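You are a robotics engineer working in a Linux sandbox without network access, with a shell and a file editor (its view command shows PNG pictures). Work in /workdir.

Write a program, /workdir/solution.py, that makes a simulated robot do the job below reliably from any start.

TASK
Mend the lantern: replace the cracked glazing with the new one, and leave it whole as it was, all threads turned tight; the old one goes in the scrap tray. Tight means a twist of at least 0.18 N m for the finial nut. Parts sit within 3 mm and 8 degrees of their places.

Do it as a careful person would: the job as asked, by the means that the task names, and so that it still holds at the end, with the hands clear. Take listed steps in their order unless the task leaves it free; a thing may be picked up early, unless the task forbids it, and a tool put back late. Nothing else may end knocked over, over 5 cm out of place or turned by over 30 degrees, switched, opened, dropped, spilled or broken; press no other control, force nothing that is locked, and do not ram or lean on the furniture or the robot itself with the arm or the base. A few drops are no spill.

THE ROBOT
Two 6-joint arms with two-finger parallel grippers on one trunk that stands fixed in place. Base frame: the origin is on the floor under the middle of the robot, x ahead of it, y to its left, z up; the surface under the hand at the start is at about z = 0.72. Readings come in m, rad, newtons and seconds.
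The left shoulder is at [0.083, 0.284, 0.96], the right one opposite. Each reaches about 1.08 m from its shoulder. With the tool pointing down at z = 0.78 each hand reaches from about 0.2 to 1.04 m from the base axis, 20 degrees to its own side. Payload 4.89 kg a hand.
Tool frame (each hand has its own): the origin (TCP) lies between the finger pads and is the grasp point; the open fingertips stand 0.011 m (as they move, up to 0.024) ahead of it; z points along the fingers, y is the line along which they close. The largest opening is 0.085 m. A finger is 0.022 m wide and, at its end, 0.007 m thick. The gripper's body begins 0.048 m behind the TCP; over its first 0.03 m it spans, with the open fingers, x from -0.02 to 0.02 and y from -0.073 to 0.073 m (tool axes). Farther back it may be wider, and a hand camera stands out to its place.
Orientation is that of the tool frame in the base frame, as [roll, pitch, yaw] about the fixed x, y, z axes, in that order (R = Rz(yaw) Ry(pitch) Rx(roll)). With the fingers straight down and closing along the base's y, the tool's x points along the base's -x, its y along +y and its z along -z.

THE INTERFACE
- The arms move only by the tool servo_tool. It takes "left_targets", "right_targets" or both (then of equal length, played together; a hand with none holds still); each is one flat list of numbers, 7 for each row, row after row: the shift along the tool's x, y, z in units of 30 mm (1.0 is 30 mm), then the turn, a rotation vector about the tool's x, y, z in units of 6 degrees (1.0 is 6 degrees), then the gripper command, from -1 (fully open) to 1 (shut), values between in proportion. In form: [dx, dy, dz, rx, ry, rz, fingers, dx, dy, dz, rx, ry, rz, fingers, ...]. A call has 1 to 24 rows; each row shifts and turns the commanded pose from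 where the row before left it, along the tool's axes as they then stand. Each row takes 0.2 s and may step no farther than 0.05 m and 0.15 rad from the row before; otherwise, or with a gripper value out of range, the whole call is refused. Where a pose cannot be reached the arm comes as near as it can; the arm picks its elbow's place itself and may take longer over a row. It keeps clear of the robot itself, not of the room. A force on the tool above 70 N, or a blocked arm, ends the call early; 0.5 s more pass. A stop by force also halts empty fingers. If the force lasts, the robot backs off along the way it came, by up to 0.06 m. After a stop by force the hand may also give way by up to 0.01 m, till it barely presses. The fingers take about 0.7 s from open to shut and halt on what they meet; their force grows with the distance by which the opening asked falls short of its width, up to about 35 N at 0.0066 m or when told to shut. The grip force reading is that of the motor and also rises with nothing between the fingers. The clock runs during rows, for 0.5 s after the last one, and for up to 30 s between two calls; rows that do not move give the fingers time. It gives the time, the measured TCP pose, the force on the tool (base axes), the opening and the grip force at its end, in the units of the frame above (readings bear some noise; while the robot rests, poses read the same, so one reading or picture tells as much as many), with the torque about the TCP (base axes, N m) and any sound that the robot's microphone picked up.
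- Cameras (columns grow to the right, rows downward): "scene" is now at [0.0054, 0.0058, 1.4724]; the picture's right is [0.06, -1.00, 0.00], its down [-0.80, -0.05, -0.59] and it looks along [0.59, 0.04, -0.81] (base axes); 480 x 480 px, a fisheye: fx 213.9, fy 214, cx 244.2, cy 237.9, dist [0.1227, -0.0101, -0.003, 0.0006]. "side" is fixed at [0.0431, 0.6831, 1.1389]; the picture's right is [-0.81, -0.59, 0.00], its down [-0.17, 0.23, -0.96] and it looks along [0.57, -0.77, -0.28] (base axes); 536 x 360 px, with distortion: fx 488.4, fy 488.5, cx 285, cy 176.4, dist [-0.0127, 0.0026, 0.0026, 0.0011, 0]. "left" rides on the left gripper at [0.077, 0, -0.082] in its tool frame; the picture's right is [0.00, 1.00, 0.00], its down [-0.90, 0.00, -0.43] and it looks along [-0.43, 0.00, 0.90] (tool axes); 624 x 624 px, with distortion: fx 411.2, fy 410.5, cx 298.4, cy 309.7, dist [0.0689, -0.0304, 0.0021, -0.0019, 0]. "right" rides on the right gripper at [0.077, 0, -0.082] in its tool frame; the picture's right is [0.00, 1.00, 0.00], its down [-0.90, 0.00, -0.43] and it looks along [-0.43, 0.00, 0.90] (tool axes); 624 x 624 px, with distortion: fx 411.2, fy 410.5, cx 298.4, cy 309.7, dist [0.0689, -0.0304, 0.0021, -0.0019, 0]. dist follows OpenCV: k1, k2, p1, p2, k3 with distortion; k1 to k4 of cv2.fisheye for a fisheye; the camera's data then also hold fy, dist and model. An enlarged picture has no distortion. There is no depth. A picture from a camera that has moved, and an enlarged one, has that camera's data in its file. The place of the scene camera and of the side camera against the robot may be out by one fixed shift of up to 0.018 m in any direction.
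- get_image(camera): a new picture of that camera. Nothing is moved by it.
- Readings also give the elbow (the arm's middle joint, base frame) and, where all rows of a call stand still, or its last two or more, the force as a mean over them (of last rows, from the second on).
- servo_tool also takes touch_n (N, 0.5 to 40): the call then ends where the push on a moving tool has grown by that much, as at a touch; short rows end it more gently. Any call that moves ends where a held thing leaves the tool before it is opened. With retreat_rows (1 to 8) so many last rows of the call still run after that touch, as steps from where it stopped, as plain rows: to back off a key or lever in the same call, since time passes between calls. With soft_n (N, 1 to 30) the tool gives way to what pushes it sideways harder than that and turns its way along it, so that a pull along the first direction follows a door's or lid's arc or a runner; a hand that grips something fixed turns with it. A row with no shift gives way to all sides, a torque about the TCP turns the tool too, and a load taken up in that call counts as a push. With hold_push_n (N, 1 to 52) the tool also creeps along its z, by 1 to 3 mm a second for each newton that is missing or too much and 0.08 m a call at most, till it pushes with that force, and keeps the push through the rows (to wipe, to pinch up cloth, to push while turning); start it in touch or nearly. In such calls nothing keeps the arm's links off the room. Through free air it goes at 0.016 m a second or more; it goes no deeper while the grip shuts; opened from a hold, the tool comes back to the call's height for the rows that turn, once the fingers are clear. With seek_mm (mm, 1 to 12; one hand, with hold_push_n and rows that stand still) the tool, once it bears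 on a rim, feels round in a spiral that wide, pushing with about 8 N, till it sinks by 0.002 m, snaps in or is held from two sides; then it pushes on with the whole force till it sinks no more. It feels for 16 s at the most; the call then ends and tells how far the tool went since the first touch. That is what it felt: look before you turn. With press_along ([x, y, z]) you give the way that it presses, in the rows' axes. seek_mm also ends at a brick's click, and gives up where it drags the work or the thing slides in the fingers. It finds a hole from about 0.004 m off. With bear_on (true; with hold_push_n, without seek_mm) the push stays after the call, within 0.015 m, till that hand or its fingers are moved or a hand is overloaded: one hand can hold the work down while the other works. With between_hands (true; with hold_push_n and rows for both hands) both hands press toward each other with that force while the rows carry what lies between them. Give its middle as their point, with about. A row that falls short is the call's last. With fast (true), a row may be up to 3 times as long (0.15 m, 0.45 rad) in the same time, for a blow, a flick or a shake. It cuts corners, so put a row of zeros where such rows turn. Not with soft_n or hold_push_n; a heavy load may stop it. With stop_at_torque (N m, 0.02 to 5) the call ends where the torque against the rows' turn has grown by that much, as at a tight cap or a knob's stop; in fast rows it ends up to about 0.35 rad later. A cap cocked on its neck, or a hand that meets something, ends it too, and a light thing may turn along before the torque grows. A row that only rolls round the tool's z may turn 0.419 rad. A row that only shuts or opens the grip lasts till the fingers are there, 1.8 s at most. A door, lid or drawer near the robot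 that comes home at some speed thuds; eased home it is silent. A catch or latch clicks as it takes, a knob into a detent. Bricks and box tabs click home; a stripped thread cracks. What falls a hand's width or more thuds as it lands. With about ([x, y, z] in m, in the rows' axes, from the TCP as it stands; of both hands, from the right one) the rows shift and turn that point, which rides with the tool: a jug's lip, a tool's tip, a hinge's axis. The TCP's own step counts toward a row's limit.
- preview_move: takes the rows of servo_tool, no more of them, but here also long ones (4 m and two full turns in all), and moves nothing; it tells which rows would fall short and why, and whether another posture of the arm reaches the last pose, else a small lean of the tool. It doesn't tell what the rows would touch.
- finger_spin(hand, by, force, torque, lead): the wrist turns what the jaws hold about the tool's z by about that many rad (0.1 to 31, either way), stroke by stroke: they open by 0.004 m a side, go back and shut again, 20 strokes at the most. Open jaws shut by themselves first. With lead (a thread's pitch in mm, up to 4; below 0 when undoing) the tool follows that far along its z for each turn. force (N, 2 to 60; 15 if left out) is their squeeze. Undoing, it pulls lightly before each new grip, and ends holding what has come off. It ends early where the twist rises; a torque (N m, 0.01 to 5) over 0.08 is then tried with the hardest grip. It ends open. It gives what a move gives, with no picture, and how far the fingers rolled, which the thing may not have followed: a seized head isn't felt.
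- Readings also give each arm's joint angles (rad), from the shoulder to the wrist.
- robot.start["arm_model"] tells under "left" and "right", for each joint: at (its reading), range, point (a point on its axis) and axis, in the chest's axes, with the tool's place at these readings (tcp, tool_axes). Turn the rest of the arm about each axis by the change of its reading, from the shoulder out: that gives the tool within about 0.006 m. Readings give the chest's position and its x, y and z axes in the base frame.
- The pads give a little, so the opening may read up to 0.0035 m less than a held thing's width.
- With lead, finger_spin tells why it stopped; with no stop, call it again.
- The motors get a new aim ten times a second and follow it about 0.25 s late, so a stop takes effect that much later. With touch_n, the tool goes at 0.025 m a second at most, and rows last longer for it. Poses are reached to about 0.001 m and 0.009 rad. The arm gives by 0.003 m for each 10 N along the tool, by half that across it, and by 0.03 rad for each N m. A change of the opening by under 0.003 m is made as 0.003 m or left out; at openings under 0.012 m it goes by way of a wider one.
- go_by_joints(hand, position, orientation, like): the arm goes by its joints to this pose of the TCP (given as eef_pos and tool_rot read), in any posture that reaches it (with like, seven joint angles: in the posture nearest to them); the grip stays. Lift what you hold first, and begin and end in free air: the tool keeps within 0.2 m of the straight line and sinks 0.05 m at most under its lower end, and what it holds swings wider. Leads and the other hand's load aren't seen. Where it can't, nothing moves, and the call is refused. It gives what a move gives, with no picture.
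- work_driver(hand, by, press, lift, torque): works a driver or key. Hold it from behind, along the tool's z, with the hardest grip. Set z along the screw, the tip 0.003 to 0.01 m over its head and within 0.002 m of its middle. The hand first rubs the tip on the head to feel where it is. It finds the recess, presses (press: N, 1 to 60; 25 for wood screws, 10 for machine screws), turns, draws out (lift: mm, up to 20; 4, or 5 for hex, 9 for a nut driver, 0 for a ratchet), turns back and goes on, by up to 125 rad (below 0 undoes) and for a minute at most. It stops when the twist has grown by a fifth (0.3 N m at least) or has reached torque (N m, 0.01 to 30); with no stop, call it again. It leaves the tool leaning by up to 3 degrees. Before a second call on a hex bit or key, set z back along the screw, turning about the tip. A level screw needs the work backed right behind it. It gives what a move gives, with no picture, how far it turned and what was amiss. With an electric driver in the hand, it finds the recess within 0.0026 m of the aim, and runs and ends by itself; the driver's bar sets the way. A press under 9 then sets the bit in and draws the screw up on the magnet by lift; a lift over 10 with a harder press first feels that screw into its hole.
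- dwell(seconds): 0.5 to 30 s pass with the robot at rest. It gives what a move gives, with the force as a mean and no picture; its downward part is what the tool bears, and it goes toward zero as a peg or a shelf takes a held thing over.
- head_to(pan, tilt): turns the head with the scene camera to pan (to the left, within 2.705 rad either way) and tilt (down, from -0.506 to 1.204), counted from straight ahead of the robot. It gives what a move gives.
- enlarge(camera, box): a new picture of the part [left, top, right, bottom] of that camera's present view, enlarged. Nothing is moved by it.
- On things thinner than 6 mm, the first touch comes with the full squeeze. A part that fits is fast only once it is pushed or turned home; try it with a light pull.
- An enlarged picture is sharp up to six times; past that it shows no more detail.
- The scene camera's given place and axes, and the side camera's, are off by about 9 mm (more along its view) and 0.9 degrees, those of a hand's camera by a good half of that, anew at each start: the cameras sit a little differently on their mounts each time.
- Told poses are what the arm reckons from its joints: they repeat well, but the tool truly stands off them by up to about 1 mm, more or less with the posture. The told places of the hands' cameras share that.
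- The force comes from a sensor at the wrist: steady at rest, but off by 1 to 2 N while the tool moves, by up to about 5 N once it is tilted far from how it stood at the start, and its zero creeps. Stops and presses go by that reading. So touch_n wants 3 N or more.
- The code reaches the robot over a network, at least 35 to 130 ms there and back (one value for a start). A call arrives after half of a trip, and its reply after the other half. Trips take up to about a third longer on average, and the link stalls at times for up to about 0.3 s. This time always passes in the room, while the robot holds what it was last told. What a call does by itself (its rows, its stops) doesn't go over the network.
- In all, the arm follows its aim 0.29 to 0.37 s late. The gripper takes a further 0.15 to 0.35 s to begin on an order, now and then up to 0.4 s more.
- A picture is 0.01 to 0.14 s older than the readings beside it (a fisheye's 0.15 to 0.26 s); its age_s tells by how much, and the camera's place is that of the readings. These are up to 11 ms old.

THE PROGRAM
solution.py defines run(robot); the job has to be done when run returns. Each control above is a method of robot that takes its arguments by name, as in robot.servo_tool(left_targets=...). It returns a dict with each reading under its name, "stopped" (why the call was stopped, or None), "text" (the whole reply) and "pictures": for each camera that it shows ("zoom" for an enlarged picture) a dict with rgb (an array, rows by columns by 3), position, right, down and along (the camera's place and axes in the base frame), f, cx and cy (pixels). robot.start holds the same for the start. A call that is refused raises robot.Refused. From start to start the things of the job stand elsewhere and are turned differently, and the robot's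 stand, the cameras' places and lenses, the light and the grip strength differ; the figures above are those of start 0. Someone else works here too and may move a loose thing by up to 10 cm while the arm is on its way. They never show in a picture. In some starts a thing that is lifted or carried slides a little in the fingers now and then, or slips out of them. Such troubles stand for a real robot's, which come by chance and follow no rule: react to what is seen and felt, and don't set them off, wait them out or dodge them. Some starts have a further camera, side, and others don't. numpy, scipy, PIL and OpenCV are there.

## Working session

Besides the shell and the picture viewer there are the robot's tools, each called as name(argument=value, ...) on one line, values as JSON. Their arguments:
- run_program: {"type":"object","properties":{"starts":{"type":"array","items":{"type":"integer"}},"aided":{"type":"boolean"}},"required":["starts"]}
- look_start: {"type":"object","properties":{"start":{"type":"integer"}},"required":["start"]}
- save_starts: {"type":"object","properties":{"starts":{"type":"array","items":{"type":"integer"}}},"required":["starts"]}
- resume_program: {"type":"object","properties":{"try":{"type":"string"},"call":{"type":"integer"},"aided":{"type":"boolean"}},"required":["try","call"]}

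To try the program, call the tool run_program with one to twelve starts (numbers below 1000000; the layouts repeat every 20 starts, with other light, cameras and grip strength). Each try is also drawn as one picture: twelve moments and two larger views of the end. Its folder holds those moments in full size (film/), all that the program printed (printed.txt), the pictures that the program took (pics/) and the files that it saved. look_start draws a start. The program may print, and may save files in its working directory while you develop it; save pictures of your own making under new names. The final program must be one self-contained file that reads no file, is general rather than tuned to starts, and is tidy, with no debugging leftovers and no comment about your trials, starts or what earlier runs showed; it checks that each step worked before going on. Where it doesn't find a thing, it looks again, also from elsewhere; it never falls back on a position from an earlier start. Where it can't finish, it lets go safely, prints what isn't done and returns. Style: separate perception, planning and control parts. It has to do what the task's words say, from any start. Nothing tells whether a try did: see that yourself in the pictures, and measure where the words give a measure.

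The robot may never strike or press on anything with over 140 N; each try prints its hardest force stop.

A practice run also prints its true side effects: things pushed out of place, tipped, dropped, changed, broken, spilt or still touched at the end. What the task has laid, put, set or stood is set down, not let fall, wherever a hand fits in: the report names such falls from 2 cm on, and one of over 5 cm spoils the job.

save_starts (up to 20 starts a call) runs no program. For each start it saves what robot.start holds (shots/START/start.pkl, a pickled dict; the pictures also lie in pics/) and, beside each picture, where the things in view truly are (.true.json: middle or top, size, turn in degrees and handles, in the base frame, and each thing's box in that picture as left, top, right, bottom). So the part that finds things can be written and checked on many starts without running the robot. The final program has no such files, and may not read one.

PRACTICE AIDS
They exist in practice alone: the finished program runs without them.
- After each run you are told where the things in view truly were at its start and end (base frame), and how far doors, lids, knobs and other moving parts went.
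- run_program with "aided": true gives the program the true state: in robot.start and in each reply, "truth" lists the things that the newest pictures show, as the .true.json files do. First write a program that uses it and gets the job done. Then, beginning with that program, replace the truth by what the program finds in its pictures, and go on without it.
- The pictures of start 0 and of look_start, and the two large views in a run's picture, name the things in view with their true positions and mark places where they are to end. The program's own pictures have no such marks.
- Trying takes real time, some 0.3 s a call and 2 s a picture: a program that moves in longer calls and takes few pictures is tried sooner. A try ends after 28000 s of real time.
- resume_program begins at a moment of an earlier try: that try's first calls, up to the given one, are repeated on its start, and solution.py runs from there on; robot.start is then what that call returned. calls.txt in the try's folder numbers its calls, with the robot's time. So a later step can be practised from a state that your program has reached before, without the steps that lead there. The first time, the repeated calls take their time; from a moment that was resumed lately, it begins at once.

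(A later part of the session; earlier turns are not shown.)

```bash
cd /workdir; cat src/1_geometry.py src/3_planning.py
```

```text
"""Mend the lantern: swap its cracked glazing for the new one and close it up again.

The nut and the roof are taken off and put aside, the cracked glazing goes into the scrap tray,
the new glazing, the roof and the nut go on, and the nut is turned tight.

The file has five parts: models, perception, planning, control and the job that joins them.
Lengths are in metres and angles in radians, save for the profiles of the shapes (millimetres).
"""
import functools
import itertools
from collections import namedtuple
from dataclasses import dataclass

import cv2
import numpy as np
from scipy.optimize import least_squares
from scipy.spatial.distance import cdist
from scipy.spatial.transform import Rotation


class Trouble(Exception):
    """A step did not work out."""


class Dropped(Trouble):
    """The held thing is no longer between the fingers."""

    def __init__(self, thing):
        super().__init__(f"the {thing.name} slipped out of the fingers")
        self.thing = thing


# ==================================================================================================
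# Models: poses, the things of the job and the hand
# ==================================================================================================

X, Y, Z = np.eye(3)
FINGERS_DOWN = np.diag([-1.0, 1.0, -1.0])
TABLE_HEIGHT = 0.72
MAT_THICKNESS = 0.009
WIDEST_OPENING = 0.0853


def turn(vector):
    """The rotation matrix of a rotation vector."""
    return cv2.Rodrigues(np.asarray(vector, float))[0]


def turn_vector(matrix):
    return Rotation.from_matrix(matrix).as_rotvec()


def tipping(axis):
    """The rotation vector that tips the vertical onto a unit axis by the shortest way."""
    hinge = np.cross(Z, axis)
    sine = np.linalg.norm(hinge)
    return (hinge / sine if sine > 1e-9 else X) * np.arctan2(sine, axis[2])


def wrap(angle, period=2 * np.pi):
    return (angle + period / 2) % period - period / 2


class Pose:
    """A place p and an orientation R. Calling it maps points from its frame to the outer one."""

    def __init__(self, p=(0, 0, 0), R=np.eye(3)):
        self.p, self.R = np.array(p, float), np.array(R, float)

    def __call__(self, points):
        return np.asarray(points) @ self.R.T + self.p

    def __matmul__(self, other):
        return Pose(self(other.p), self.R @ other.R)

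    def inverse(self):
        return Pose(-self.R.T @ self.p, self.R.T)

    def shifted(self, shift):
        return Pose(self.p + shift, self.R)

    def at_height(self, z):
        return Pose([*self.p[:2], z], self.R)

    def spun(self, angle):
        """This pose turned about its own z axis."""
        return Pose(self.p, self.R @ turn(angle * Z))

    def nudged(self, change):
        """This pose after a shift and a turn (six numbers) along the outer axes."""
        return Pose(self.p + change[:3], turn(change[3:]) @ self.R)

    def levelled(self):
        """This pose with its z axis set plumb, up or down."""
        return Pose(self.p, turn(-tipping(np.copysign(1, self.R[2, 2]) * self.axis)) @ self.R)

    def backed(self, distance):
        """This pose drawn back along its own z axis."""
        return self.shifted(-distance * self.axis)

    @property
    def axis(self):
        return self.R[:, 2]

    @property
    def lean(self):
        return np.arccos(np.clip(self.R[2, 2], -1, 1))

    @property
    def yaw(self):
        level = self.levelled().R
        return np.arctan2(level[1, 0], level[0, 0])


def hand_pose(place, yaw=0.0, tilt=(0, 0, 0)):
    """A tool pose with the fingers down, turned about the vertical and then tilted."""
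    return Pose(place, turn(tilt) @ turn(yaw * Z) @ FINGERS_DOWN)


def normals_of(quads):
    normals = np.cross(quads[:, 2] - quads[:, 0], quads[:, 3] - quads[:, 1])
    return normals / np.linalg.norm(normals, axis=1, keepdims=True)


class Shape:
    """Solids round one axis. Each is (sides, profile), a profile a list of (apothem, height).

    Solids of up to six sides show their upright edges; the others look round, as do slight bends.
    A warp stretches and shears the whole. Brass shows within a distance of the axis.
    """

    def __init__(self, solids, middle=0.0, warp=np.eye(3), brass_within=0.035):
        self.solids = [(sides, [(r, z - middle) for r, z in profile]) for sides, profile in solids]
        vertices, faces, edges = [], [], []
        for sides, profile in self.solids:
            angles = np.pi / 2 + np.pi / sides * (1 + 2 * np.arange(sides))
            ring = np.stack([np.cos(angles), np.sin(angles)], 1) / np.cos(np.pi / sides)
            vertex0, face0, bands = len(vertices), len(faces), len(profile) - 1
            vertices += [(*(r * corner), z) for r, z in profile for corner in ring]
            for band, k in itertools.product(range(bands), range(sides)):
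                a, b = vertex0 + band * sides + k, vertex0 + band * sides + (k + 1) % sides
                face = len(faces)
                faces.append((a, b, b + sides, a + sides))
                if profile[band][0] > 0:
                    edges.append((a, b, face, face0 + (band - 1) % bands * sides + k, True))
                if profile[band][1] != profile[band + 1][1]:
                    beside = face0 + band * sides + (k - 1) % sides
                    edges.append((a, a + sides, face, beside, sides <= 6))
        self.vertices = np.array(vertices) @ np.transpose(warp) / 1000
        self.quads = self.vertices[np.array(faces)]
        self.brass = self.quads[abs(self.quads[..., :2]).max((1, 2)) < brass_within]
        self.normals = normals_of(self.quads)
        self.edges = np.array(edges, int)
        self.edges[self.normals[self.edges[:, 2:4]].prod(1).sum(1) > np.cos(0.3), 4] = False
        self.radius = np.linalg.norm(self.vertices, axis=1).max()
        self.points = self.along(self.edges, self.lengths(self.vertices, self.edges) / 0.006 + 1)[0]

    @staticmethod
    def lengths(ends, edges):
        return np.linalg.norm(ends[edges[:, 1]] - ends[edges[:, 0]], axis=1)

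    def along(self, edges, counts):
        """Points spread along edges, so many to each, and the edge of each point."""
        counts = np.round(counts).astype(int)
        edge = np.repeat(np.arange(len(edges)), counts)
        share = (np.arange(len(edge)) - (np.cumsum(counts) - counts)[edge] + 0.5) / counts[edge]
        start, end = self.vertices[edges[edge, 0]], self.vertices[edges[edge, 1]]
        return start + (end - start) * share[:, None], edge

    def facing(self, eye):
        """Which faces are turned toward an eye that is given in the shape's frame."""
        return np.einsum("ij,ij->i", self.normals, eye - self.quads[:, 0]) > 0

    def depth(self, orientation=np.eye(3)):
        """How far the shape reaches below its middle, upright or turned so."""
        return -(self.vertices @ orientation[2]).min()


@dataclass(frozen=True, eq=False)
class Thing:
    """A thing of the job. Its frame lies in its middle, with two flat sides facing along y."""

    name: str
    shape: Shape
    folds: int                  # how many turns about its axis look alike
    reversible: bool = False    # whether it is the same upside down
    width: float = 0.0          # across the sides that the fingers take
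    waist: float = 0.0          # the height of those sides' middle over its own
    hold: float = 0.0           # how far over its middle the TCP lies in a grip from above
    layer: int = 0              # how many parts lie under it on the lantern
    seat: float = 0.0           # the height of its middle over the foot's on the lantern
    entry: float = 0.0          # how far over its seat it may first meet the lantern

    @property
    def period(self):
        return 2 * np.pi / self.folds


FOOT_SHAPE = Shape([
    (4, [(0, 0), (57.6, 0), (57.6, 14.4), (44, 14.4), (44, 17.7), (0, 17.7)]),
    (6, [(0, 44), (14, 44), (27.1, 51), (27.1, 54), (21, 54), (21, 59), (0, 59)]),
    (16, [(0, 59), (7, 59), (7, 84.2), (2.85, 84.2), (2.85, 140), (0, 140)])], 70)
GLAZING_SHAPE = Shape([(6, [(21.2, 0), (25, 0), (25, 56), (21.2, 56), (21.2, 0)])], 28)
ROOF_SHAPE = Shape([
    (6, [(0, 0), (19.4, 0), (21, 1.6), (21, 6), (28, 6), (28, 14.9), (24.2, 14.9), (19.9, 21.9),
         (10.25, 26), (0, 26)])], 13)
NUT_SHAPE = Shape([
    (12, [(0, 14), (3.25, 14), (3.25, 0), (7.9, 0), (7.9, 3.1), (12.56, 3.1), (12.56, 12),
          (4.9, 15), (6.7, 20), (4.8, 25), (1.45, 30), (0, 30)])], 15)
TRAY_SHAPE = Shape([(4, [(0, 0), (55, 0), (55, 21), (51.5, 21), (51.5, 4), (0, 4)])], 11)
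LEAFLET_SHAPE = Shape([(4, [(0, 0), (1, 0), (1, 265), (0, 265)])],
                      warp=[(1, 0, 0.58), (0, 210, 0), (0, 0, 1)], brass_within=np.inf)

FOOT = Thing("lantern", FOOT_SHAPE, 2)
TRAY = Thing("scrap tray", TRAY_SHAPE, 4)
OLD_GLAZING, NEW_GLAZING = (
    Thing(name, GLAZING_SHAPE, 6, reversible=True, width=0.050, hold=0.022, seat=0.012, entry=0.006)
    for name in ("cracked glazing", "new glazing"))
ROOF = Thing("roof", ROOF_SHAPE, 6, width=0.056, waist=-0.0025, hold=0.011,
             layer=1, seat=0.047, entry=0.036)
NUT = Thing("finial nut", NUT_SHAPE, 12, width=0.0253, waist=-0.0075, hold=0.012,
            layer=2, seat=0.075, entry=0.010)

TRAY_WIDTH, TRAY_FLOOR = 0.11, 0.004
THREAD_PITCH = 0.001
THREAD_LENGTH = 0.006
CUBE = Shape([(4, [(0, -1000), (1000, -1000), (1000, 1000), (0, 1000)])])


@functools.lru_cache(None)
def lantern_shape(parts):
    """The foot with these parts on their seats, in the foot's frame."""
    return Shape([(sides, [(r, z + 1000 * thing.seat) for r, z in profile])
                  for thing in (FOOT, *parts) for sides, profile in thing.shape.solids])


def finger_tip(opening):
    """How far the fingertips stand ahead of the TCP."""
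    return np.sqrt(0.05715 ** 2 - (opening / 2 - 0.005) ** 2) - 0.0321


def gripper_boxes(opening):
    """Palm, fingers and knuckles as boxes (middle, half size) in the tool frame."""
    tip = finger_tip(opening)
    boxes = [((0, 0, -0.063), (0.02, 0.05, 0.015)), ((0, 0, -0.09), (0.036, 0.045, 0.012))]
    for side in (-1, 1):
        boxes.append(((0, side * (opening / 2 + 0.0035), tip - 0.009), (0.0115, 0.0045, 0.009)))
        boxes.append(((0, side * (opening / 2 + 0.006), tip - 0.03), (0.0115, 0.007, 0.012)))
        boxes.append(((0, side * (opening / 2 + 0.025), tip - 0.06), (0.017, 0.024, 0.032)))
    return np.array(boxes)


def hand_boxes(opening):
    """The gripper's boxes with the camera, the bulge opposite to it and the wrist's last link."""
    behind = [((0.068, 0, -0.11), (0.028, 0.022, 0.032)),
              ((-0.044, 0, -0.11), (0.016, 0.025, 0.03)),
              ((0, 0, -0.2), (0.05, 0.05, 0.1))]
    return np.concatenate([gripper_boxes(opening), behind])


def hand_corners(opening):
    boxes, signs = hand_boxes(opening), list(itertools.product((-1, 1), repeat=3))
    return (boxes[:, :1] + boxes[:, 1:] * signs).reshape(-1, 3)


def wrist_points(tool, base):
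    """The middles of the wrist's joints and a point of the forearm, for an arm at this base."""
    centre, side = tool(-0.242 * Z), np.sign(base[1])
    span = (centre - base) * [1, 1, 0]
    distance = np.linalg.norm(span)
    outward = turn(side * np.arcsin(min(0.134 / distance, 1)) * Z) @ span / distance
    aside = np.cross(Z, outward)
    link = np.cross(tool.axis, aside)
    joint = centre - 0.1 * link / np.linalg.norm(link)
    forearm = joint + 0.127 * side * aside
    return np.array([centre, joint, forearm, forearm + 0.07 * (Z - outward)])


# ==================================================================================================
# Planning: what stands where, and which grips and places are clear
# ==================================================================================================

FINGER_PLAY = 0.016         # how much wider than a thing the fingers stand round it
NARROW_PLAY = 0.007         # the same in a cramped place
APPROACH = 0.045            # how far the hand comes in and goes out along its axis
STEEPEST_PICK, STEEPEST_PLACE = np.radians(45), np.radians(68)
WRIST_RADIUS = 0.06
ARM_SPAN = (0.22, 0.815)    # from an arm's base to the end of its forearm, folded and stretched
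TABLE_HALF = np.array([0.4, 0.63])      # about the middle of the mat; walls stand beyond it

# The thing's pose in the tool frame, the opening on it, and whether it is held from its top.
Grip = namedtuple("Grip", "hold width usual play", defaults=[FINGER_PLAY])


class Bench:
    """The mat, the things whose poses are known, and the parts that sit on the foot."""

    def __init__(self, mat, mat_half):
        self.mat, self.mat_half, self.leaflet = mat, mat_half, None
        self.poses, self.last_seen = {}, {}
        self.stack = (OLD_GLAZING, ROOF, NUT)
        self.blocked_places, self.blocked_grips = [], []

    @property
    def floor(self):
        return self.mat.p[2]

    def floor_at(self, points):
        on_mat = (abs(self.mat.inverse()(points)[..., :2]) < self.mat_half).all(-1)
        return self.floor - MAT_THICKNESS * ~on_mat

    def travel_height(self, thing, grip):
        """The TCP height at which the hand, empty or holding a thing so, clears the lantern."""
        if thing is None:
            return self.floor + 0.225
        top = self.floor + np.ptp(self.shape_of(FOOT).vertices[:, 2])
        return top + 0.016 + np.linalg.norm(grip.hold.p) + thing.shape.radius

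    def shape_of(self, thing):
        return lantern_shape(self.stack) if thing is FOOT else thing.shape

    def seat_of(self, thing):
        return self.poses[FOOT] @ Pose(thing.seat * Z)

    def scrap_place(self):
        height = TRAY_FLOOR + GLAZING_SHAPE.depth() - TRAY_SHAPE.depth()
        return self.poses[TRAY].shifted(height * Z)

    def pose_of(self, thing):
        return self.seat_of(thing) if thing in self.stack else self.poses[thing]

    def forget(self, thing):
        self.poses.pop(thing, None)
        self.stack = tuple(part for part in self.stack if part is not thing)

    def placed(self, but=None):
        """The (shape, pose) pairs of the known things, save one."""
        stack = tuple(part for part in self.stack if part is not but)
        return [(lantern_shape(stack) if thing is FOOT else thing.shape, pose)
                for thing, pose in self.poses.items() if thing is not but]

    def leaflet_points(self):
        corners = LEAFLET_SHAPE.vertices
        lower, upper = (np.linspace(corners[:, 1].min(), corners[:, 1].max(), 43)[:, None] * Y + end
                        for end in (corners[0], corners[-1]))
        return self.leaflet(np.linspace(lower, upper, 31).reshape(-1, 3))

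    def on_thread(self, pose):
        """Whether a nut at this pose stands on the lantern's post."""
        off = self.seat_of(NUT).inverse() @ pose
        return np.linalg.norm(off.p[:2]) < 0.006 and abs(off.p[2]) < 0.015 and off.lean < 0.3

    def in_tray(self, point):
        local = self.poses[TRAY].inverse()(point)
        return abs(local[:2]).max() < 0.04 and local[2] < 0.03

    def is_seated(self, thing):
        """Whether a part was last seen on its seat. The nut may be turned in any way."""
        seat = self.seat_of(thing)
        off = seat.inverse() @ nearest_alike(thing, self.poses[thing], seat)
        twisted = thing is not NUT and abs(off.yaw) > 0.06
        return np.linalg.norm(off.p) < 0.002 and off.lean < 0.06 and not twisted

    def on_table(self, point):
        return (abs(self.mat.inverse()(point)[:2]) < TABLE_HALF + 0.02).all()

    def off_walls(self, tool):
        """This hand pose, moved in as far as the walls call for."""
        local, limits = self.mat.inverse()(tool.p), TABLE_HALF - (0.12, 0.2)
        return Pose(self.mat([*np.clip(local[:2], -limits, limits), local[2]]), tool.R)

    def headroom(self, point):
        """How much higher the hand has to keep over a point for the leaflet's sake."""
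        return 0.13 if self.leaflet and self.leaflet.inverse()(point)[0] > 0.02 else 0.0

    def viewpoints(self, near):
        """Hand poses for a wide look, beginning over a point and going round the mat."""
        yield hand_pose([near[0] - 0.04, near[1], self.floor + 0.34])
        for ahead, aside, yaw in ((-0.06, 0, 0), (-0.03, -0.2, -0.9), (-0.03, 0.2, 0.9),
                                  (-0.25, 0, 0), (-0.03, 0.1, -1.6), (-0.03, -0.1, 1.6)):
            yield hand_pose(self.mat([ahead, aside, 0.37]), yaw)

    def side_views(self, spot):
        """Hand poses that see a spot from three sides."""
        height = self.floor + 0.25 + self.headroom(spot)
        for yaw in (0, -1.6, 1.6):
            yield hand_pose(spot - 0.06 * turn(yaw * Z) @ X, yaw).at_height(height)


def alike(thing, pose):
    """All the poses in which a thing looks as it does in this one."""
    ends = [pose, pose @ Pose(R=FINGERS_DOWN)] if thing.reversible else [pose]
    return [end.spun(k * thing.period) for end in ends for k in range(thing.folds)]


def nearest_alike(thing, pose, model):
    """The one of them that is turned most like the model."""
    return max(alike(thing, pose), key=lambda other: np.trace(other.R.T @ model.R))


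def settled(thing, pose):
    """A pose without a fit's noise: plumb if it is nearly so, and a lying nut on a flat."""
    if np.sin(pose.lean) < 0.05:
        return pose.levelled()
    if thing is NUT and np.sin(pose.lean) > 0.5:
        return pose.spun(wrap(np.arctan2(pose.R[2, 1], pose.R[2, 0]), NUT.period))
    return pose


def heading(tool):
    """The hand's turn about the vertical; at zero its camera is on the robot's side."""
    return Pose(R=tool.R @ FINGERS_DOWN).yaw


def slant(tool):
    """How far the fingers point away from straight down."""
    return np.pi - tool.lean


def usual_grips(thing, play):
    """The grips along a thing's axis and across its flats."""
    holds = alike(thing, Pose(thing.hold * Z, FINGERS_DOWN))
    return [Grip(hold, thing.width, True, play) for hold in holds]


def odd_grips(thing, pose, play):
    """Grips on the waist of a thing at this pose from all round, each with a figure of merit."""
    depths = [0.006, 0.0075, 0.009, 0.012] + [0.003, 0.0045] * int(pose.lean < 0.3)
    for spin, pitch in itertools.product(np.radians(np.arange(0, 360, 30)),
                                         np.radians(np.arange(-180, 180, 7.5))):
        orientation = turn(pitch * Y) @ FINGERS_DOWN @ turn(spin * Z)
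        if slant(Pose(R=pose.R @ orientation.T)) > STEEPEST_PICK:
            continue
        width = thing.width / np.cos(wrap(spin, thing.period))
        for across, depth in itertools.product((-0.004, 0, 0.004), depths):
            waist = Pose([across, 0, finger_tip(width) - depth], orientation)
            firmness = 0.6 * depth - 2000 * max(0.009 - depth, 0) ** 2
            merit = firmness - 0.3 * abs(across) - 0.1 * (width - thing.width)
            yield Grip(waist.backed(thing.waist), width, False, play), merit


def end_grips(thing, pose, play):
    """Grips on the two ends of a lying glazing, for where its sides are out of reach."""
    for spin in np.radians(np.arange(0, 360, 15)) if thing.reversible else ():
        hold = Pose([0, 0, thing.hold], turn(np.pi / 2 * X)).spun(spin)
        if slant(pose @ hold.inverse()) < STEEPEST_PICK:
            yield Grip(hold, 2 * thing.shape.depth(), False, play), 0.0


@functools.lru_cache(None)
def rests(thing):
    """The poses in which a thing may be left on a floor at the origin, in groups of one lean.

    From a small lean it rights itself; else it goes on a flat or stays on its head.
    """
    leans = [0, 10, 20, 30, 90, 180] + [45] * (thing is NUT)
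    return {lean: [pose.at_height(thing.shape.depth(pose.R))
                   for pose in alike(thing, Pose(R=turn(lean * X)))]
            for lean in np.radians(leans)}


def best_rest(thing, grip):
    """The most upright rest from this grip as (cost, pose), or None.

    Where the fingertips reach the floor first, the thing is let go a few millimetres over it.
    """
    tool, options = grip.hold.inverse(), []
    corners = tool(hand_corners(grip.width))
    for lean, poses in rests(thing).items():
        pose = min(poses, key=lambda pose: pose.R[2] @ tool.axis)
        gap, hand_slant = max(0.0005 - pose(corners)[:, 2].min(), 0), slant(pose @ tool)
        fingers_abreast = abs(pose.R[2] @ tool.R[:, 1]) < 0.6
        if gap < 0.007 and hand_slant < STEEPEST_PLACE and fingers_abreast:
            cost = 0.006 * lean + 0.004 * lean ** 2 + 0.004 * hand_slant ** 2 + gap
            options.append((cost, pose.shifted(gap * Z)))
    return min(options, key=lambda option: option[0], default=None)


def ranked(options):
    """Of (merit, option) pairs the options, the best first."""
    return [option for _, option in sorted(options, key=lambda pair: -pair[0])]


class Planner:
    """Ranks the grips and places for one thing and one arm by the room that they leave."""

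    def __init__(self, bench, thing, arm_base):
        self.bench, self.thing, self.arm_base = bench, thing, arm_base
        self.things = np.concatenate([pose(shape.points) for shape, pose in bench.placed(but=thing)]
                                     + [np.reshape(bench.blocked_places, (-1, 3))])
        self.obstacles = np.concatenate([self.things, bench.leaflet_points()])

    def room(self, tool, boxes):
        """How far the hand's boxes and the wrist stay from all else, at a pose and drawn back."""
        rooms = []
        for pose in (tool, tool.backed(APPROACH)):
            points = pose.inverse()(self.obstacles)
            points = points[abs(points[:, :2]).max(1) < 0.13]
            wrist = wrist_points(pose, self.arm_base)
            ahead, aside, height = self.bench.mat.inverse()(wrist).T
            to_walls = TABLE_HALF - [ahead.max(), abs(aside).max()]
            span = wrist[2] - self.arm_base
            rooms += [(abs(points[:, None] - boxes[:, 0]) - boxes[:, 1]).max(2).min(initial=1),
                      cdist(wrist, self.obstacles).min() - WRIST_RADIUS,
                      min(*height, *to_walls) - WRIST_RADIUS,
                      np.linalg.norm(span[:2]) - ARM_SPAN[0], ARM_SPAN[1] - np.linalg.norm(span)]
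        return min(rooms)

    def hand_merit(self, tool, boxes):
        """How well the hand stands at a pose; None where it has no room."""
        if slant(tool) > STEEPEST_PLACE + 0.1:
            return None
        room = self.room(tool, boxes)
        if room < -0.001:
            return None
        return min(room, 0.012) + 0.1 * min(room, 0.04) - 0.003 * (abs(heading(tool)) + slant(tool))

    def merit(self, pose, grip):
        """How well the hand stands, open and shut, with the thing at a pose."""
        boxes = np.concatenate([hand_boxes(grip.width + grip.play), gripper_boxes(grip.width)])
        return self.hand_merit(pose @ grip.hold.inverse(), boxes)

    def is_blocked(self, pose, grip):
        """Whether the hand met something on its way to a grip much like this one."""
        offs = [tool.inverse() @ pose @ grip.hold.inverse() for tool in self.bench.blocked_grips]
        return any(np.linalg.norm(off.p) < 0.01 and np.trace(off.R) > 2.8 for off in offs)

    def can_take(self, pose, grip):
        return self.clears_floor(pose, grip) and not self.is_blocked(pose, grip)

    def clears_floor(self, pose, grip):
        """Whether the hand stays above what the thing lies on, and above the mat beside it."""
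        corners = (pose @ grip.hold.inverse())(hand_corners(grip.width))
        vertices = pose(self.thing.shape.vertices)
        lowest = vertices[vertices[:, 2].argmin()]
        step = np.maximum(self.bench.floor_at(corners) - self.bench.floor_at(lowest), 0)
        return (corners[:, 2] - step).min() > lowest[2] + 0.0007

    def plain_grips(self, pose, play):
        """The usual grips that can be had on the thing at this pose."""
        grips = [grip for grip in usual_grips(self.thing, play)
                 if slant(pose @ grip.hold.inverse()) < 0.5 and self.can_take(pose, grip)]
        merits = [self.merit(pose, grip) for grip in grips]
        return ranked(pair for pair in zip(merits, grips) if pair[0] is not None)

    def righting_grips(self, pose, play):
        """Other grips, first those from which the thing can be stood most upright."""
        options = []
        for grip, firmness in (*odd_grips(self.thing, pose, play),
                               *end_grips(self.thing, pose, play)):
            rest = best_rest(self.thing, grip) if self.can_take(pose, grip) else None
            merit = self.merit(pose, grip) if rest else None
            if merit is not None:
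                options.append((firmness + 0.5 * merit - rest[0], grip))
        return ranked(options)

    def ways_out(self, pose):
        """Level shifts that bring the thing into the open, each with a figure of merit."""
        bench, vertices = self.bench, pose(self.thing.shape.vertices)
        middle = (vertices.min(0) + vertices.max(0)) / 2
        heights = self.obstacles[:, 2]
        beside = (heights > vertices[:, 2].min() + 0.002) & (heights < vertices[:, 2].max())
        walls = self.obstacles[beside, :2]
        lengths = np.arange(0, 0.101, 0.005)
        for yaw in np.radians(np.arange(0, 360, 15)):
            way = turn(yaw * Z) @ X
            path = middle + lengths[:, None] * way
            to_rim = abs((abs(bench.mat.inverse()(path)[:, :2]) - bench.mat_half).max(1))
            gaps = np.minimum(cdist(path[:, :2], walls).min(1), to_rim)
            clear = np.minimum.accumulate(gaps) > min(gaps[0], self.thing.shape.radius) - 0.002
            merits = (np.minimum(gaps, self.thing.shape.radius + 0.03) - 0.1 * lengths)[clear]
            if lengths[merits.argmax()] > 0.012:
                yield lengths[merits.argmax()] * way, merits.max()

    def pushes(self, pose):
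        """(hand pose, shift) pairs with which the shut fingers shove the thing into the open."""
        vertices, boxes, options = pose(self.thing.shape.vertices), hand_boxes(0), []
        middle = (vertices.min(0) + vertices.max(0)) / 2
        middle[2] = max(self.bench.floor, vertices[:, 2].min()) + 0.0025
        postures = list(itertools.product((0, -0.006, 0.006), range(4), (0, -0.3, 0.3)))
        for shift, shift_merit in self.ways_out(pose):
            way = shift / np.linalg.norm(shift)
            start = middle + (((vertices - middle) @ way).min() - 0.016) * way
            stroke, side = shift + 0.005 * way, np.cross(Z, way)
            steps = np.linspace(0 * stroke, stroke, int(np.linalg.norm(stroke) / 0.004))
            for aside, quarter, lean in postures:
                yaw = np.arctan2(way[1], way[0]) + quarter * np.pi / 2
                tip = start + aside * side + 0.012 * abs(lean) * Z
                tool = hand_pose(tip, yaw, lean * way).backed(finger_tip(0))
                if all(self.hand_merit(tool.shifted(step), boxes) is not None for step in steps):
                    merit = self.hand_merit(tool, boxes) - 0.4 * abs(aside) - 0.01 * abs(lean)
                    options.append((shift_merit + merit, (tool, stroke)))
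        return ranked(options)

    def turns(self, pose, grip):
        """The poses alike to this one that the hand can bring the thing to."""
        options = [(self.merit(option, grip), option) for option in alike(self.thing, pose)]
        return ranked(pair for pair in options if pair[0] is not None)

    def free_spots(self):
        """Clear spots on the mat and on the table before it, each with a figure of merit."""
        bench = self.bench
        ahead, aside = bench.mat_half
        local = np.stack(np.meshgrid(np.arange(ahead - 0.06, -ahead - 0.08, -0.02),
                                     np.arange(-aside, aside, 0.02), [0]), -1).reshape(-1, 3)
        spots = bench.mat(local)
        spots[:, 2] = bench.floor_at(spots)
        to_things = cdist(spots[:, :2], self.things[:, :2]).min(1)
        to_rim = abs((abs(local[:, :2]) - bench.mat_half).max(1))
        to_arm = np.linalg.norm((spots - self.arm_base)[:, :2], axis=1)
        gap = np.minimum(np.minimum(to_things, to_rim + 0.01), 0.06)
        merits = gap - 0.03 * to_arm - 1.3 * (bench.floor - spots[:, 2])
        return list(zip(merits[gap > 0.048], spots[gap > 0.048]))

    def places(self, grip, near):
        """Poses at which the thing, now held over a point, can be left from this grip."""
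        rest = best_rest(self.thing, grip)
        if rest is None:
            return []
        options = []
        for (spot_merit, spot), yaw in itertools.product(self.free_spots(), range(0, 360, 30)):
            pose = Pose(spot, turn(np.radians(yaw) * Z) @ self.bench.mat.R) @ rest[1]
            merit = self.merit(pose, grip)
            if merit is not None:
                options.append((spot_merit + merit - 0.02 * np.linalg.norm(spot - near), pose))
        return ranked(options)


def calibration_poses(lantern):
    """Hand poses that see the lantern from several sides."""
    for yaw in (0, -1.6, 1.6):
        yield hand_pose(lantern + 0.155 * Z, yaw)
    for tilt in (0.35 * X, -0.35 * X, -0.3 * Y):
        yield hand_pose(lantern + 0.175 * turn(tilt) @ Z, 0, tilt)
```

```bash
cd /workdir; cat src/5_job.py
```

```text
# ==================================================================================================
# The job
# ==================================================================================================

TRIES = 6
HEAD_TURNS = ((0, 0.9), (0.35, 0.85), (-0.35, 0.85), (0, 0.65), (0, 1.15))
EASY_REACH = 0.84           # from an arm's base
GREATEST_SLIDE = 0.01       # a part that has slid farther in the fingers is gripped anew


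class Job:
    def __init__(self, robot):
        self.robot, self.bench = robot, None
        self.arms = [Arm(robot, side) for side in ("right", "left")]
        self.cameras = {arm: HandCamera(robot, arm) for arm in self.arms}
        self.arm, self.nut_twist = self.arms[0], 0.0

    @property
    def camera(self):
        return self.cameras[self.arm]

    @property
    def travel_height(self):
        return self.bench.travel_height(self.arm.thing, self.arm.grip)

    def steps(self):
        """What is to be done, in order."""
        return [
            ("find the lantern, the tray and the new glazing", self.survey),
            ("take off the nut", lambda: self.put_aside(NUT)),
            ("take off the roof", lambda: self.put_aside(ROOF)),
            ("put the cracked glazing in the scrap tray", self.scrap),
            ("put on the new glazing", lambda: self.put_on(NEW_GLAZING)),
            ("put on the roof", lambda: self.put_on(ROOF)),
            ("put on the nut and turn it tight", self.fasten),
            ("check the finished work", self.inspect)]

    def attempt(self, step):
        """Do a step; after a trouble get the hand free, look round and begin the step anew."""
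        for tries in range(1, TRIES + 1):
            try:
                if tries > 1 and step != self.survey:
                    self.take_stock()
                return step()
            except (Trouble, self.robot.Refused) as trouble:
                self.note(trouble)
                self.free_hand()
                if tries == TRIES:
                    raise Trouble(trouble) from trouble

    def note(self, trouble):
        print(f"Trouble: {trouble}.")
        if isinstance(trouble, Dropped):
            self.bench.last_seen[trouble.thing] = self.arm.tool

    # ---- Finding things -------------------------------------------------------------------------

    def survey(self):
        for arm in self.arms:
            arm.travel(REST[arm.side], REST[arm.side].p[2])
        for pan, tilt in HEAD_TURNS:
            mat = find_mat(scene_view(self.robot, pan, tilt), TABLE_HEIGHT + MAT_THICKNESS)
            if mat:
                break
        else:
            raise Trouble("the mat with the work is not to be seen")
        self.bench = Bench(*mat)
        self.measure_bench(self.bench.floor)
        self.find(FOOT)
        self.calibrate()
        self.measure_bench(self.bench.poses[FOOT].p[2] - FOOT.shape.depth())
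        self.find(TRAY)
        self.find(NEW_GLAZING)

    def measure_bench(self, floor):
        """See the mat, whose top is at this height, and the leaflet with the hand's camera."""
        bench = self.bench
        self.travel(hand_pose(bench.mat([-0.06, 0, 0.4])))
        view = self.camera.look()
        bench.mat = bench.mat.at_height(floor)
        bench.mat, bench.mat_half = find_mat(view, floor) or (bench.mat, bench.mat_half)
        bench.leaflet = find_leaflet(view, bench.mat, bench.mat_half)
        if bench.leaflet is None:
            raise Trouble("the camera does not look at the bench")

    def take_stock(self):
        """Look at all known things again, for a fall or someone else may have moved them."""
        bench = self.bench
        moved = [thing for thing in (FOOT, TRAY) if thing not in bench.poses]
        for thing, pose in list(bench.poses.items()):
            if self.look_from(self.above(pose.p)) and not self.still_there(thing):
                bench.last_seen[thing] = bench.poses.pop(thing)
                moved.append(thing)
        for thing in sorted(moved, key=lambda thing: thing is not FOOT):
            self.find(thing)

    def calibrate(self):
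        camera, bench = self.camera, self.bench
        lantern, views = bench.poses[FOOT], []
        camera.mount_error = Pose()
        for pose in calibration_poses(lantern.p):
            self.travel(pose)
            views.append(camera.look(lantern.p, 0.1))
        camera.mount_error, bench.poses[FOOT] = calibrate(views, bench.shape_of(FOOT), lantern)
        camera.calibrated = True

    def others(self, thing):
        """What may hide a thing from the camera."""
        held = [(self.arm.thing.shape, self.arm.held_pose)] if self.arm.thing else []
        return self.bench.placed(but=thing) + held + [(LEAFLET_SHAPE, self.bench.leaflet)]

    def see(self, thing, expected):
        """The pose of a thing if it shows near the expected one, else None."""
        shape = self.bench.shape_of(thing)
        view = self.camera.look(expected.p, shape.radius + 0.02)
        if thing is TRAY:
            return find_tray(view, self.bench.floor, self.others(thing))
        return follow(view, thing, shape, expected, self.others(thing)).pose_if_good()

    def still_there(self, thing):
        """Look at a thing that stands by itself and note how it stands."""
        pose = self.see(thing, self.bench.poses[thing])
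        if pose is not None:
            self.bench.poses[thing] = pose
        return pose is not None

    def look_from(self, viewpoint):
        """Go to a viewpoint if it is about in reach. Tells whether it is."""
        self.arm.rise(self.travel_height)
        viewpoint = self.arm.within_reach(self.bench.off_walls(viewpoint))
        if viewpoint is not None:
            self.travel(viewpoint)
        return viewpoint is not None

    def find(self, thing):
        """Look for a thing from above, from one viewpoint after the other."""
        bench, examined = self.bench, []
        last = bench.poses.pop(thing, None) or bench.last_seen.get(thing, bench.mat)
        bench.last_seen[thing] = last
        for viewpoint in bench.viewpoints(last.p):
            pose = self.scan(thing, examined) if self.look_from(viewpoint) else None
            if pose is not None:
                bench.poses[thing] = pose
                return
        raise Trouble(f"the {thing.name} is not to be found")

    def scan(self, thing, examined):
        """The pose of a thing anywhere in the camera's view, or None."""
        bench, others, shape = self.bench, self.others(thing), self.bench.shape_of(thing)
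        wide = self.camera.look()
        if thing is TRAY:
            return find_tray(wide, bench.floor, others)
        height = bench.floor + shape.depth()
        spots = find_brass(wide, height + (0.04 if thing is FOOT else 0), others)
        spots = [np.r_[spot[:2], height] for spot in spots if bench.on_table(spot)][:4]
        views = [self.camera.look(spot, shape.radius + 0.04) for spot in spots]
        fit = best_fit(recognise(view, thing, shape, spot, others)
                       for view, spot in zip(views, spots))
        if thing is FOOT or fit.quality > SURE_FIT:
            return fit.pose_if_good()
        return self.examine(thing, spots, examined)

    def examine(self, thing, spots, examined):
        """The pose of a part that lies in any way at a spot or on the lantern, or None.

        Spots that were examined before are left out, and the new ones are added to them.
        """
        bench, seat = self.bench, self.bench.seat_of(thing).p
        suspects = [(spot, fallen_guesses(thing, spot, bench.floor)) for spot in spots]
        if thing.layer == len(bench.stack):
            first_is_away = len(spots) > 0 and np.linalg.norm((spots[0] - seat)[:2]) > 0.06
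            suspects.insert(int(first_is_away), (seat, perched_guesses(thing, seat)))
        for spot, guesses in suspects:
            if any(np.linalg.norm(spot - other) < 0.012 for other in examined):
                continue
            examined.append(spot)
            self.choose_arm(spot)
            views = [self.camera.look(spot, thing.shape.radius + 0.035)
                     for viewpoint in bench.side_views(spot) if self.look_from(viewpoint)]
            pose = recognise_tipped(views, thing, guesses, self.others(thing)).pose_if_good()
            if pose is not None:
                return pose
        return None

    def hover_over(self, thing, pose_over):
        """Go to the pose that belongs over a standing thing, and follow it if it was moved."""
        for _ in range(TRIES):
            if thing in self.bench.poses:
                self.travel(pose_over())
                if self.still_there(thing):
                    return
            self.find(thing)
        raise Trouble(f"the {thing.name} is not where it was seen")

    # ---- Handling -------------------------------------------------------------------------------

    def travel(self, goal):
        headroom = max(self.bench.headroom(pose.p) for pose in (self.arm.aim, goal))
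        self.arm.travel(goal, self.travel_height + headroom)

    def above(self, point):
        height = self.travel_height + self.bench.headroom(point)
        return self.bench.off_walls(hand_pose(point).at_height(height))

    def planner(self, thing):
        return Planner(self.bench, thing, self.arm.base)

    def first_in_reach(self, options, tool_for):
        """The first of the ranked options for which the arm reaches its hand pose, or None."""
        for option in options[:12] + options[12::len(options) // 20 + 1]:
            tool = tool_for(option)
            if self.arm.reaches(tool) and self.arm.reaches(tool.backed(APPROACH)):
                return option
        return None

    def choose_arm(self, point):
        """Bring the arm that suits a point into use and send the other one to rest."""
        spans = {arm: np.linalg.norm((point - arm.base)[:2]) for arm in self.arms}
        arm = min(self.arms, key=lambda arm: max(spans[arm], EASY_REACH))
        if arm is not self.arm:
            self.travel(REST[self.arm.side])
            self.arm = arm
        if not self.camera.calibrated:
            self.hover_over(FOOT, lambda: self.above(self.bench.poses[FOOT].p))
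            self.calibrate()

    def close_in(self, thing):
        """Bring the open fingers round a thing. Gives its pose and the grip to be had."""
        bench = self.bench
        standing = FOOT if thing in bench.stack else thing
        for _ in range(TRIES):
            if standing not in bench.poses:
                self.find(standing)
            self.choose_arm(bench.pose_of(thing).p)
            self.arm.open(thing.width + FINGER_PLAY)
            self.hover_over(standing, lambda: self.above(bench.pose_of(thing).p))
            pose = settled(thing, bench.pose_of(thing))
            grip = self.choose_grip(thing, pose)
            if grip is not None:
                pose = self.approach(thing, pose, grip)
                if pose is not None:
                    return pose, grip
            elif thing is standing:
                self.push_out(thing, pose)
            self.take_stock()
        bench.blocked_grips.clear()
        raise Trouble(f"the fingers did not get round the {thing.name}")

    def choose_grip(self, thing, pose):
        planner = self.planner(thing)
        for grips, play in itertools.product((planner.plain_grips, planner.righting_grips),
                                             (FINGER_PLAY, NARROW_PLAY)):
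            grip = self.first_in_reach(grips(pose, play), lambda grip: pose @ grip.hold.inverse())
            if grip is not None:
                return grip
        return None

    def approach(self, thing, pose, grip):
        """Move in for a grip, looking again on the way. Gives the thing's pose or None."""
        arm, to_tool = self.arm, grip.hold.inverse()
        arm.open(grip.width + grip.play)
        self.travel((pose @ to_tool).backed(APPROACH))
        pose = self.see(thing, pose)
        if pose is None:
            return None
        tool = settled(thing, pose) @ to_tool
        for _ in range(3):
            touched = arm.probe(tool, 0.005, 6)
            pose = self.see(thing, pose) or pose
            tool = settled(thing, pose) @ to_tool
            if np.linalg.norm(tool.p - arm.aim.p) < (0.003 if touched else 0.0015):
                return pose
            if touched:
                break
        self.bench.blocked_grips.append(tool)
        arm.move(arm.aim.backed(APPROACH), 0.01)
        return None

    def push_out(self, thing, pose):
        """Shove a part that leaves the fingers no room into the open."""
        arm = self.arm
        push = self.first_in_reach(self.planner(thing).pushes(pose), lambda push: push[0])
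        if push is None:
            raise Trouble(f"the hand has no room at the {thing.name}")
        tool, stroke = push
        arm.open(0.0)
        self.travel(tool.backed(APPROACH))
        if not arm.probe(tool, 0.005, 4):
            arm.probe(tool.shifted(stroke), 0.004, 6)
        arm.move(arm.aim.backed(APPROACH), 0.01)
        arm.open(thing.width + FINGER_PLAY)

    def pick(self, thing):
        """Lift a thing from the lantern or from wherever it is."""
        pose, grip = self.close_in(thing)
        arm, bench = self.arm, self.bench
        if thing is NUT and grip.usual and bench.on_thread(pose):
            NutDriver(arm).undo(pose.p[2] - bench.seat_of(NUT).p[2])
        elif not arm.shut(grip.width):
            raise Trouble(f"the fingers missed the {thing.name}")
        bench.forget(thing)
        arm.thing, arm.grip = thing, grip._replace(play=FINGER_PLAY)
        if arm.probe(arm.aim.backed(max(thing.entry + 0.004, 0.02)), 0.004, 15):
            raise Trouble(f"the {thing.name} sticks")
        arm.rise(self.travel_height)
        self.check_hold()

    def take(self, thing):
        """Get a thing into its usual grip, by way of standing it in the open if need be."""
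        for _ in range(TRIES):
            self.pick(thing)
            if self.arm.grip.usual:
                return
            self.park()
        raise Trouble(f"the {thing.name} does not stand up")

    def check_hold(self):
        """Measure how the held thing sits between the fingers. Tells whether it shows there."""
        arm = self.arm
        hold = self.camera.measure_hold(arm.thing, arm.grip.hold)
        if hold is None:
            arm.play([arm.row()], arm.aim)
        else:
            usual = arm.grip.usual and hold.p[2] - arm.grip.hold.p[2] < GREATEST_SLIDE
            arm.grip = Grip(hold, arm.opening, usual)
        return hold is not None

    def plan_carry(self, options):
        """The first of the poses that the held thing gets to, and the hand pose high over it."""
        to_tool = self.arm.grip.hold.inverse()
        pose = self.first_in_reach(options, lambda option: option @ to_tool)
        if pose is None:
            raise Trouble(f"the hand has no room to put down the {self.arm.thing.name}")
        return pose, (pose @ to_tool).at_height(self.travel_height)

    def over_any_turn(self, pose):
        return self.plan_carry(self.planner(self.arm.thing).turns(pose, self.arm.grip))[1]

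    def lower(self, pose):
        """Lower the held thing toward a pose till it touches. Gives how high over it it stays."""
        arm = self.arm
        pose = nearest_alike(arm.thing, pose, arm.held_pose)
        touched = arm.probe(arm.aim_for(pose.shifted(-0.015 * Z)), 0.003, 5)
        self.check_hold()
        if not touched:
            raise Trouble(f"the {arm.thing.name} found nothing to stand on")
        return arm.held_pose.p[2] - pose.p[2]

    def let_go(self):
        """Open, draw back and see how the thing has come to rest."""
        arm, thing = self.arm, self.arm.thing
        self.bench.poses[thing] = arm.held_pose
        arm.open(arm.opening + FINGER_PLAY)
        arm.move(arm.aim.backed(APPROACH), 0.015)
        if not self.still_there(thing):
            self.find(thing)

    def set_down(self, pose):
        """Leave the held thing at a pose under the hand."""
        arm = self.arm
        pose = nearest_alike(arm.thing, pose, arm.held_pose)
        arm.move(arm.aim_for(pose.shifted(0.06 * Z)), 0.02)
        self.check_hold()
        if self.lower(pose) > 0.008:
            self.bench.blocked_places.append(pose.p)
            raise Trouble(f"something is in the way of the {arm.thing.name}")
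        self.let_go()

    def park(self):
        """Leave the held thing at a clear place, as upright as the grip allows."""
        arm = self.arm
        place, over = self.plan_carry(self.planner(arm.thing).places(arm.grip, arm.tool.p))
        self.travel(over)
        self.set_down(place)

    def leave_below(self):
        """Lower the held thing onto whatever is under it and let go."""
        self.arm.probe(self.arm.aim.at_height(self.bench.floor), 0.004, 5)
        self.let_go()

    def seat(self, height):
        """Bring the held part onto the lantern, till it is about this high over its seat."""
        arm, bench, thing = self.arm, self.bench, self.arm.thing
        self.hover_over(FOOT, lambda: self.over_any_turn(bench.seat_of(thing)))
        for _ in range(4):
            for _ in range(2):
                if not self.check_hold():
                    raise Trouble(f"the {thing.name} does not show between the fingers")
                seat = nearest_alike(thing, bench.seat_of(thing), arm.held_pose)
                arm.move(arm.aim_for(seat.shifted((thing.entry + 0.01) * Z)), 0.012)
                if not self.still_there(FOOT):
                    raise Trouble("the lantern is not under the hand")
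            goal = bench.seat_of(thing).shifted(height * Z)
            if self.lower(goal) > 0.0015:
                arm.feel_in()
                self.check_hold()
            if arm.held_pose.p[2] - goal.p[2] < 0.0015:
                return
            arm.move(arm.aim.shifted(0.008 * Z), 0.004)
        raise Trouble(f"the {thing.name} does not go onto its seat")

    def free_hand(self):
        """Set down whatever is held, open the fingers and lift the hand clear."""
        arm = self.arm
        for set_down in (self.park, self.park, self.leave_below, self.leave_below):
            try:
                if arm.thing:
                    arm.rise(self.travel_height)
                    set_down()
                if arm.fingers == SHUT:
                    arm.open(arm.opening + FINGER_PLAY)
                if self.bench:
                    arm.rise(self.travel_height)
                return
            except (Trouble, self.robot.Refused) as trouble:
                self.note(trouble)

    # ---- The steps ------------------------------------------------------------------------------

    def put_aside(self, thing):
        self.pick(thing)
        self.park()

    def scrap(self):
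        bench = self.bench
        self.take(OLD_GLAZING)
        self.hover_over(TRAY, lambda: self.over_any_turn(bench.scrap_place()))
        self.set_down(bench.scrap_place())
        if not self.is_scrapped():
            raise Trouble("the cracked glazing is not in the tray")

    def is_scrapped(self):
        return (self.still_there(TRAY) and self.still_there(OLD_GLAZING)
                and self.bench.in_tray(self.bench.poses[OLD_GLAZING].p))

    def put_on(self, thing):
        self.take(thing)
        self.seat(0.0)
        self.let_go()
        self.confirm_seated(thing)

    def fasten(self):
        self.take(NUT)
        self.seat(THREAD_LENGTH)
        self.let_go()
        pose, grip = self.close_in(NUT)
        arm, driver = self.arm, NutDriver(self.arm)
        if not (grip.usual and self.bench.on_thread(pose)):
            raise Trouble("the nut did not stay on the post")
        driver.run_down(pose.p[2] - self.bench.seat_of(NUT).p[2])
        self.nut_twist = driver.tighten()
        arm.move(arm.aim.backed(APPROACH), 0.01)
        if self.nut_twist < driver.ENOUGH:
            raise Trouble("the nut is not tight")
        self.confirm_seated(NUT)

    def confirm_seated(self, thing):
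        bench = self.bench
        if not (self.still_there(FOOT) and self.still_there(thing) and bench.is_seated(thing)):
            raise Trouble(f"the {thing.name} does not sit right")
        bench.forget(thing)
        bench.stack += (thing,)

    def inspect(self):
        """A last look at the tray and at the lantern; then the hand is taken well clear."""
        bench = self.bench
        self.hover_over(TRAY, lambda: self.above(bench.poses[TRAY].p))
        self.hover_over(OLD_GLAZING, lambda: self.above(bench.poses[OLD_GLAZING].p))
        if not bench.in_tray(bench.poses[OLD_GLAZING].p):
            self.scrap()
        self.hover_over(FOOT, lambda: self.above(bench.poses[FOOT].p))
        self.travel(REST[self.arm.side])


def run(robot):
    job = Job(robot)
    steps = job.steps()
    for number, (_, step) in enumerate(steps):
        try:
            job.attempt(step)
        except Trouble as trouble:
            print(f"Giving up: {trouble}.")
            print("Not done: " + "; ".join(name for name, _ in steps[number:]) + ".")
            return
    print(f"The lantern is mended; its nut stood a twist of {job.nut_twist:.2f} N m.")
```

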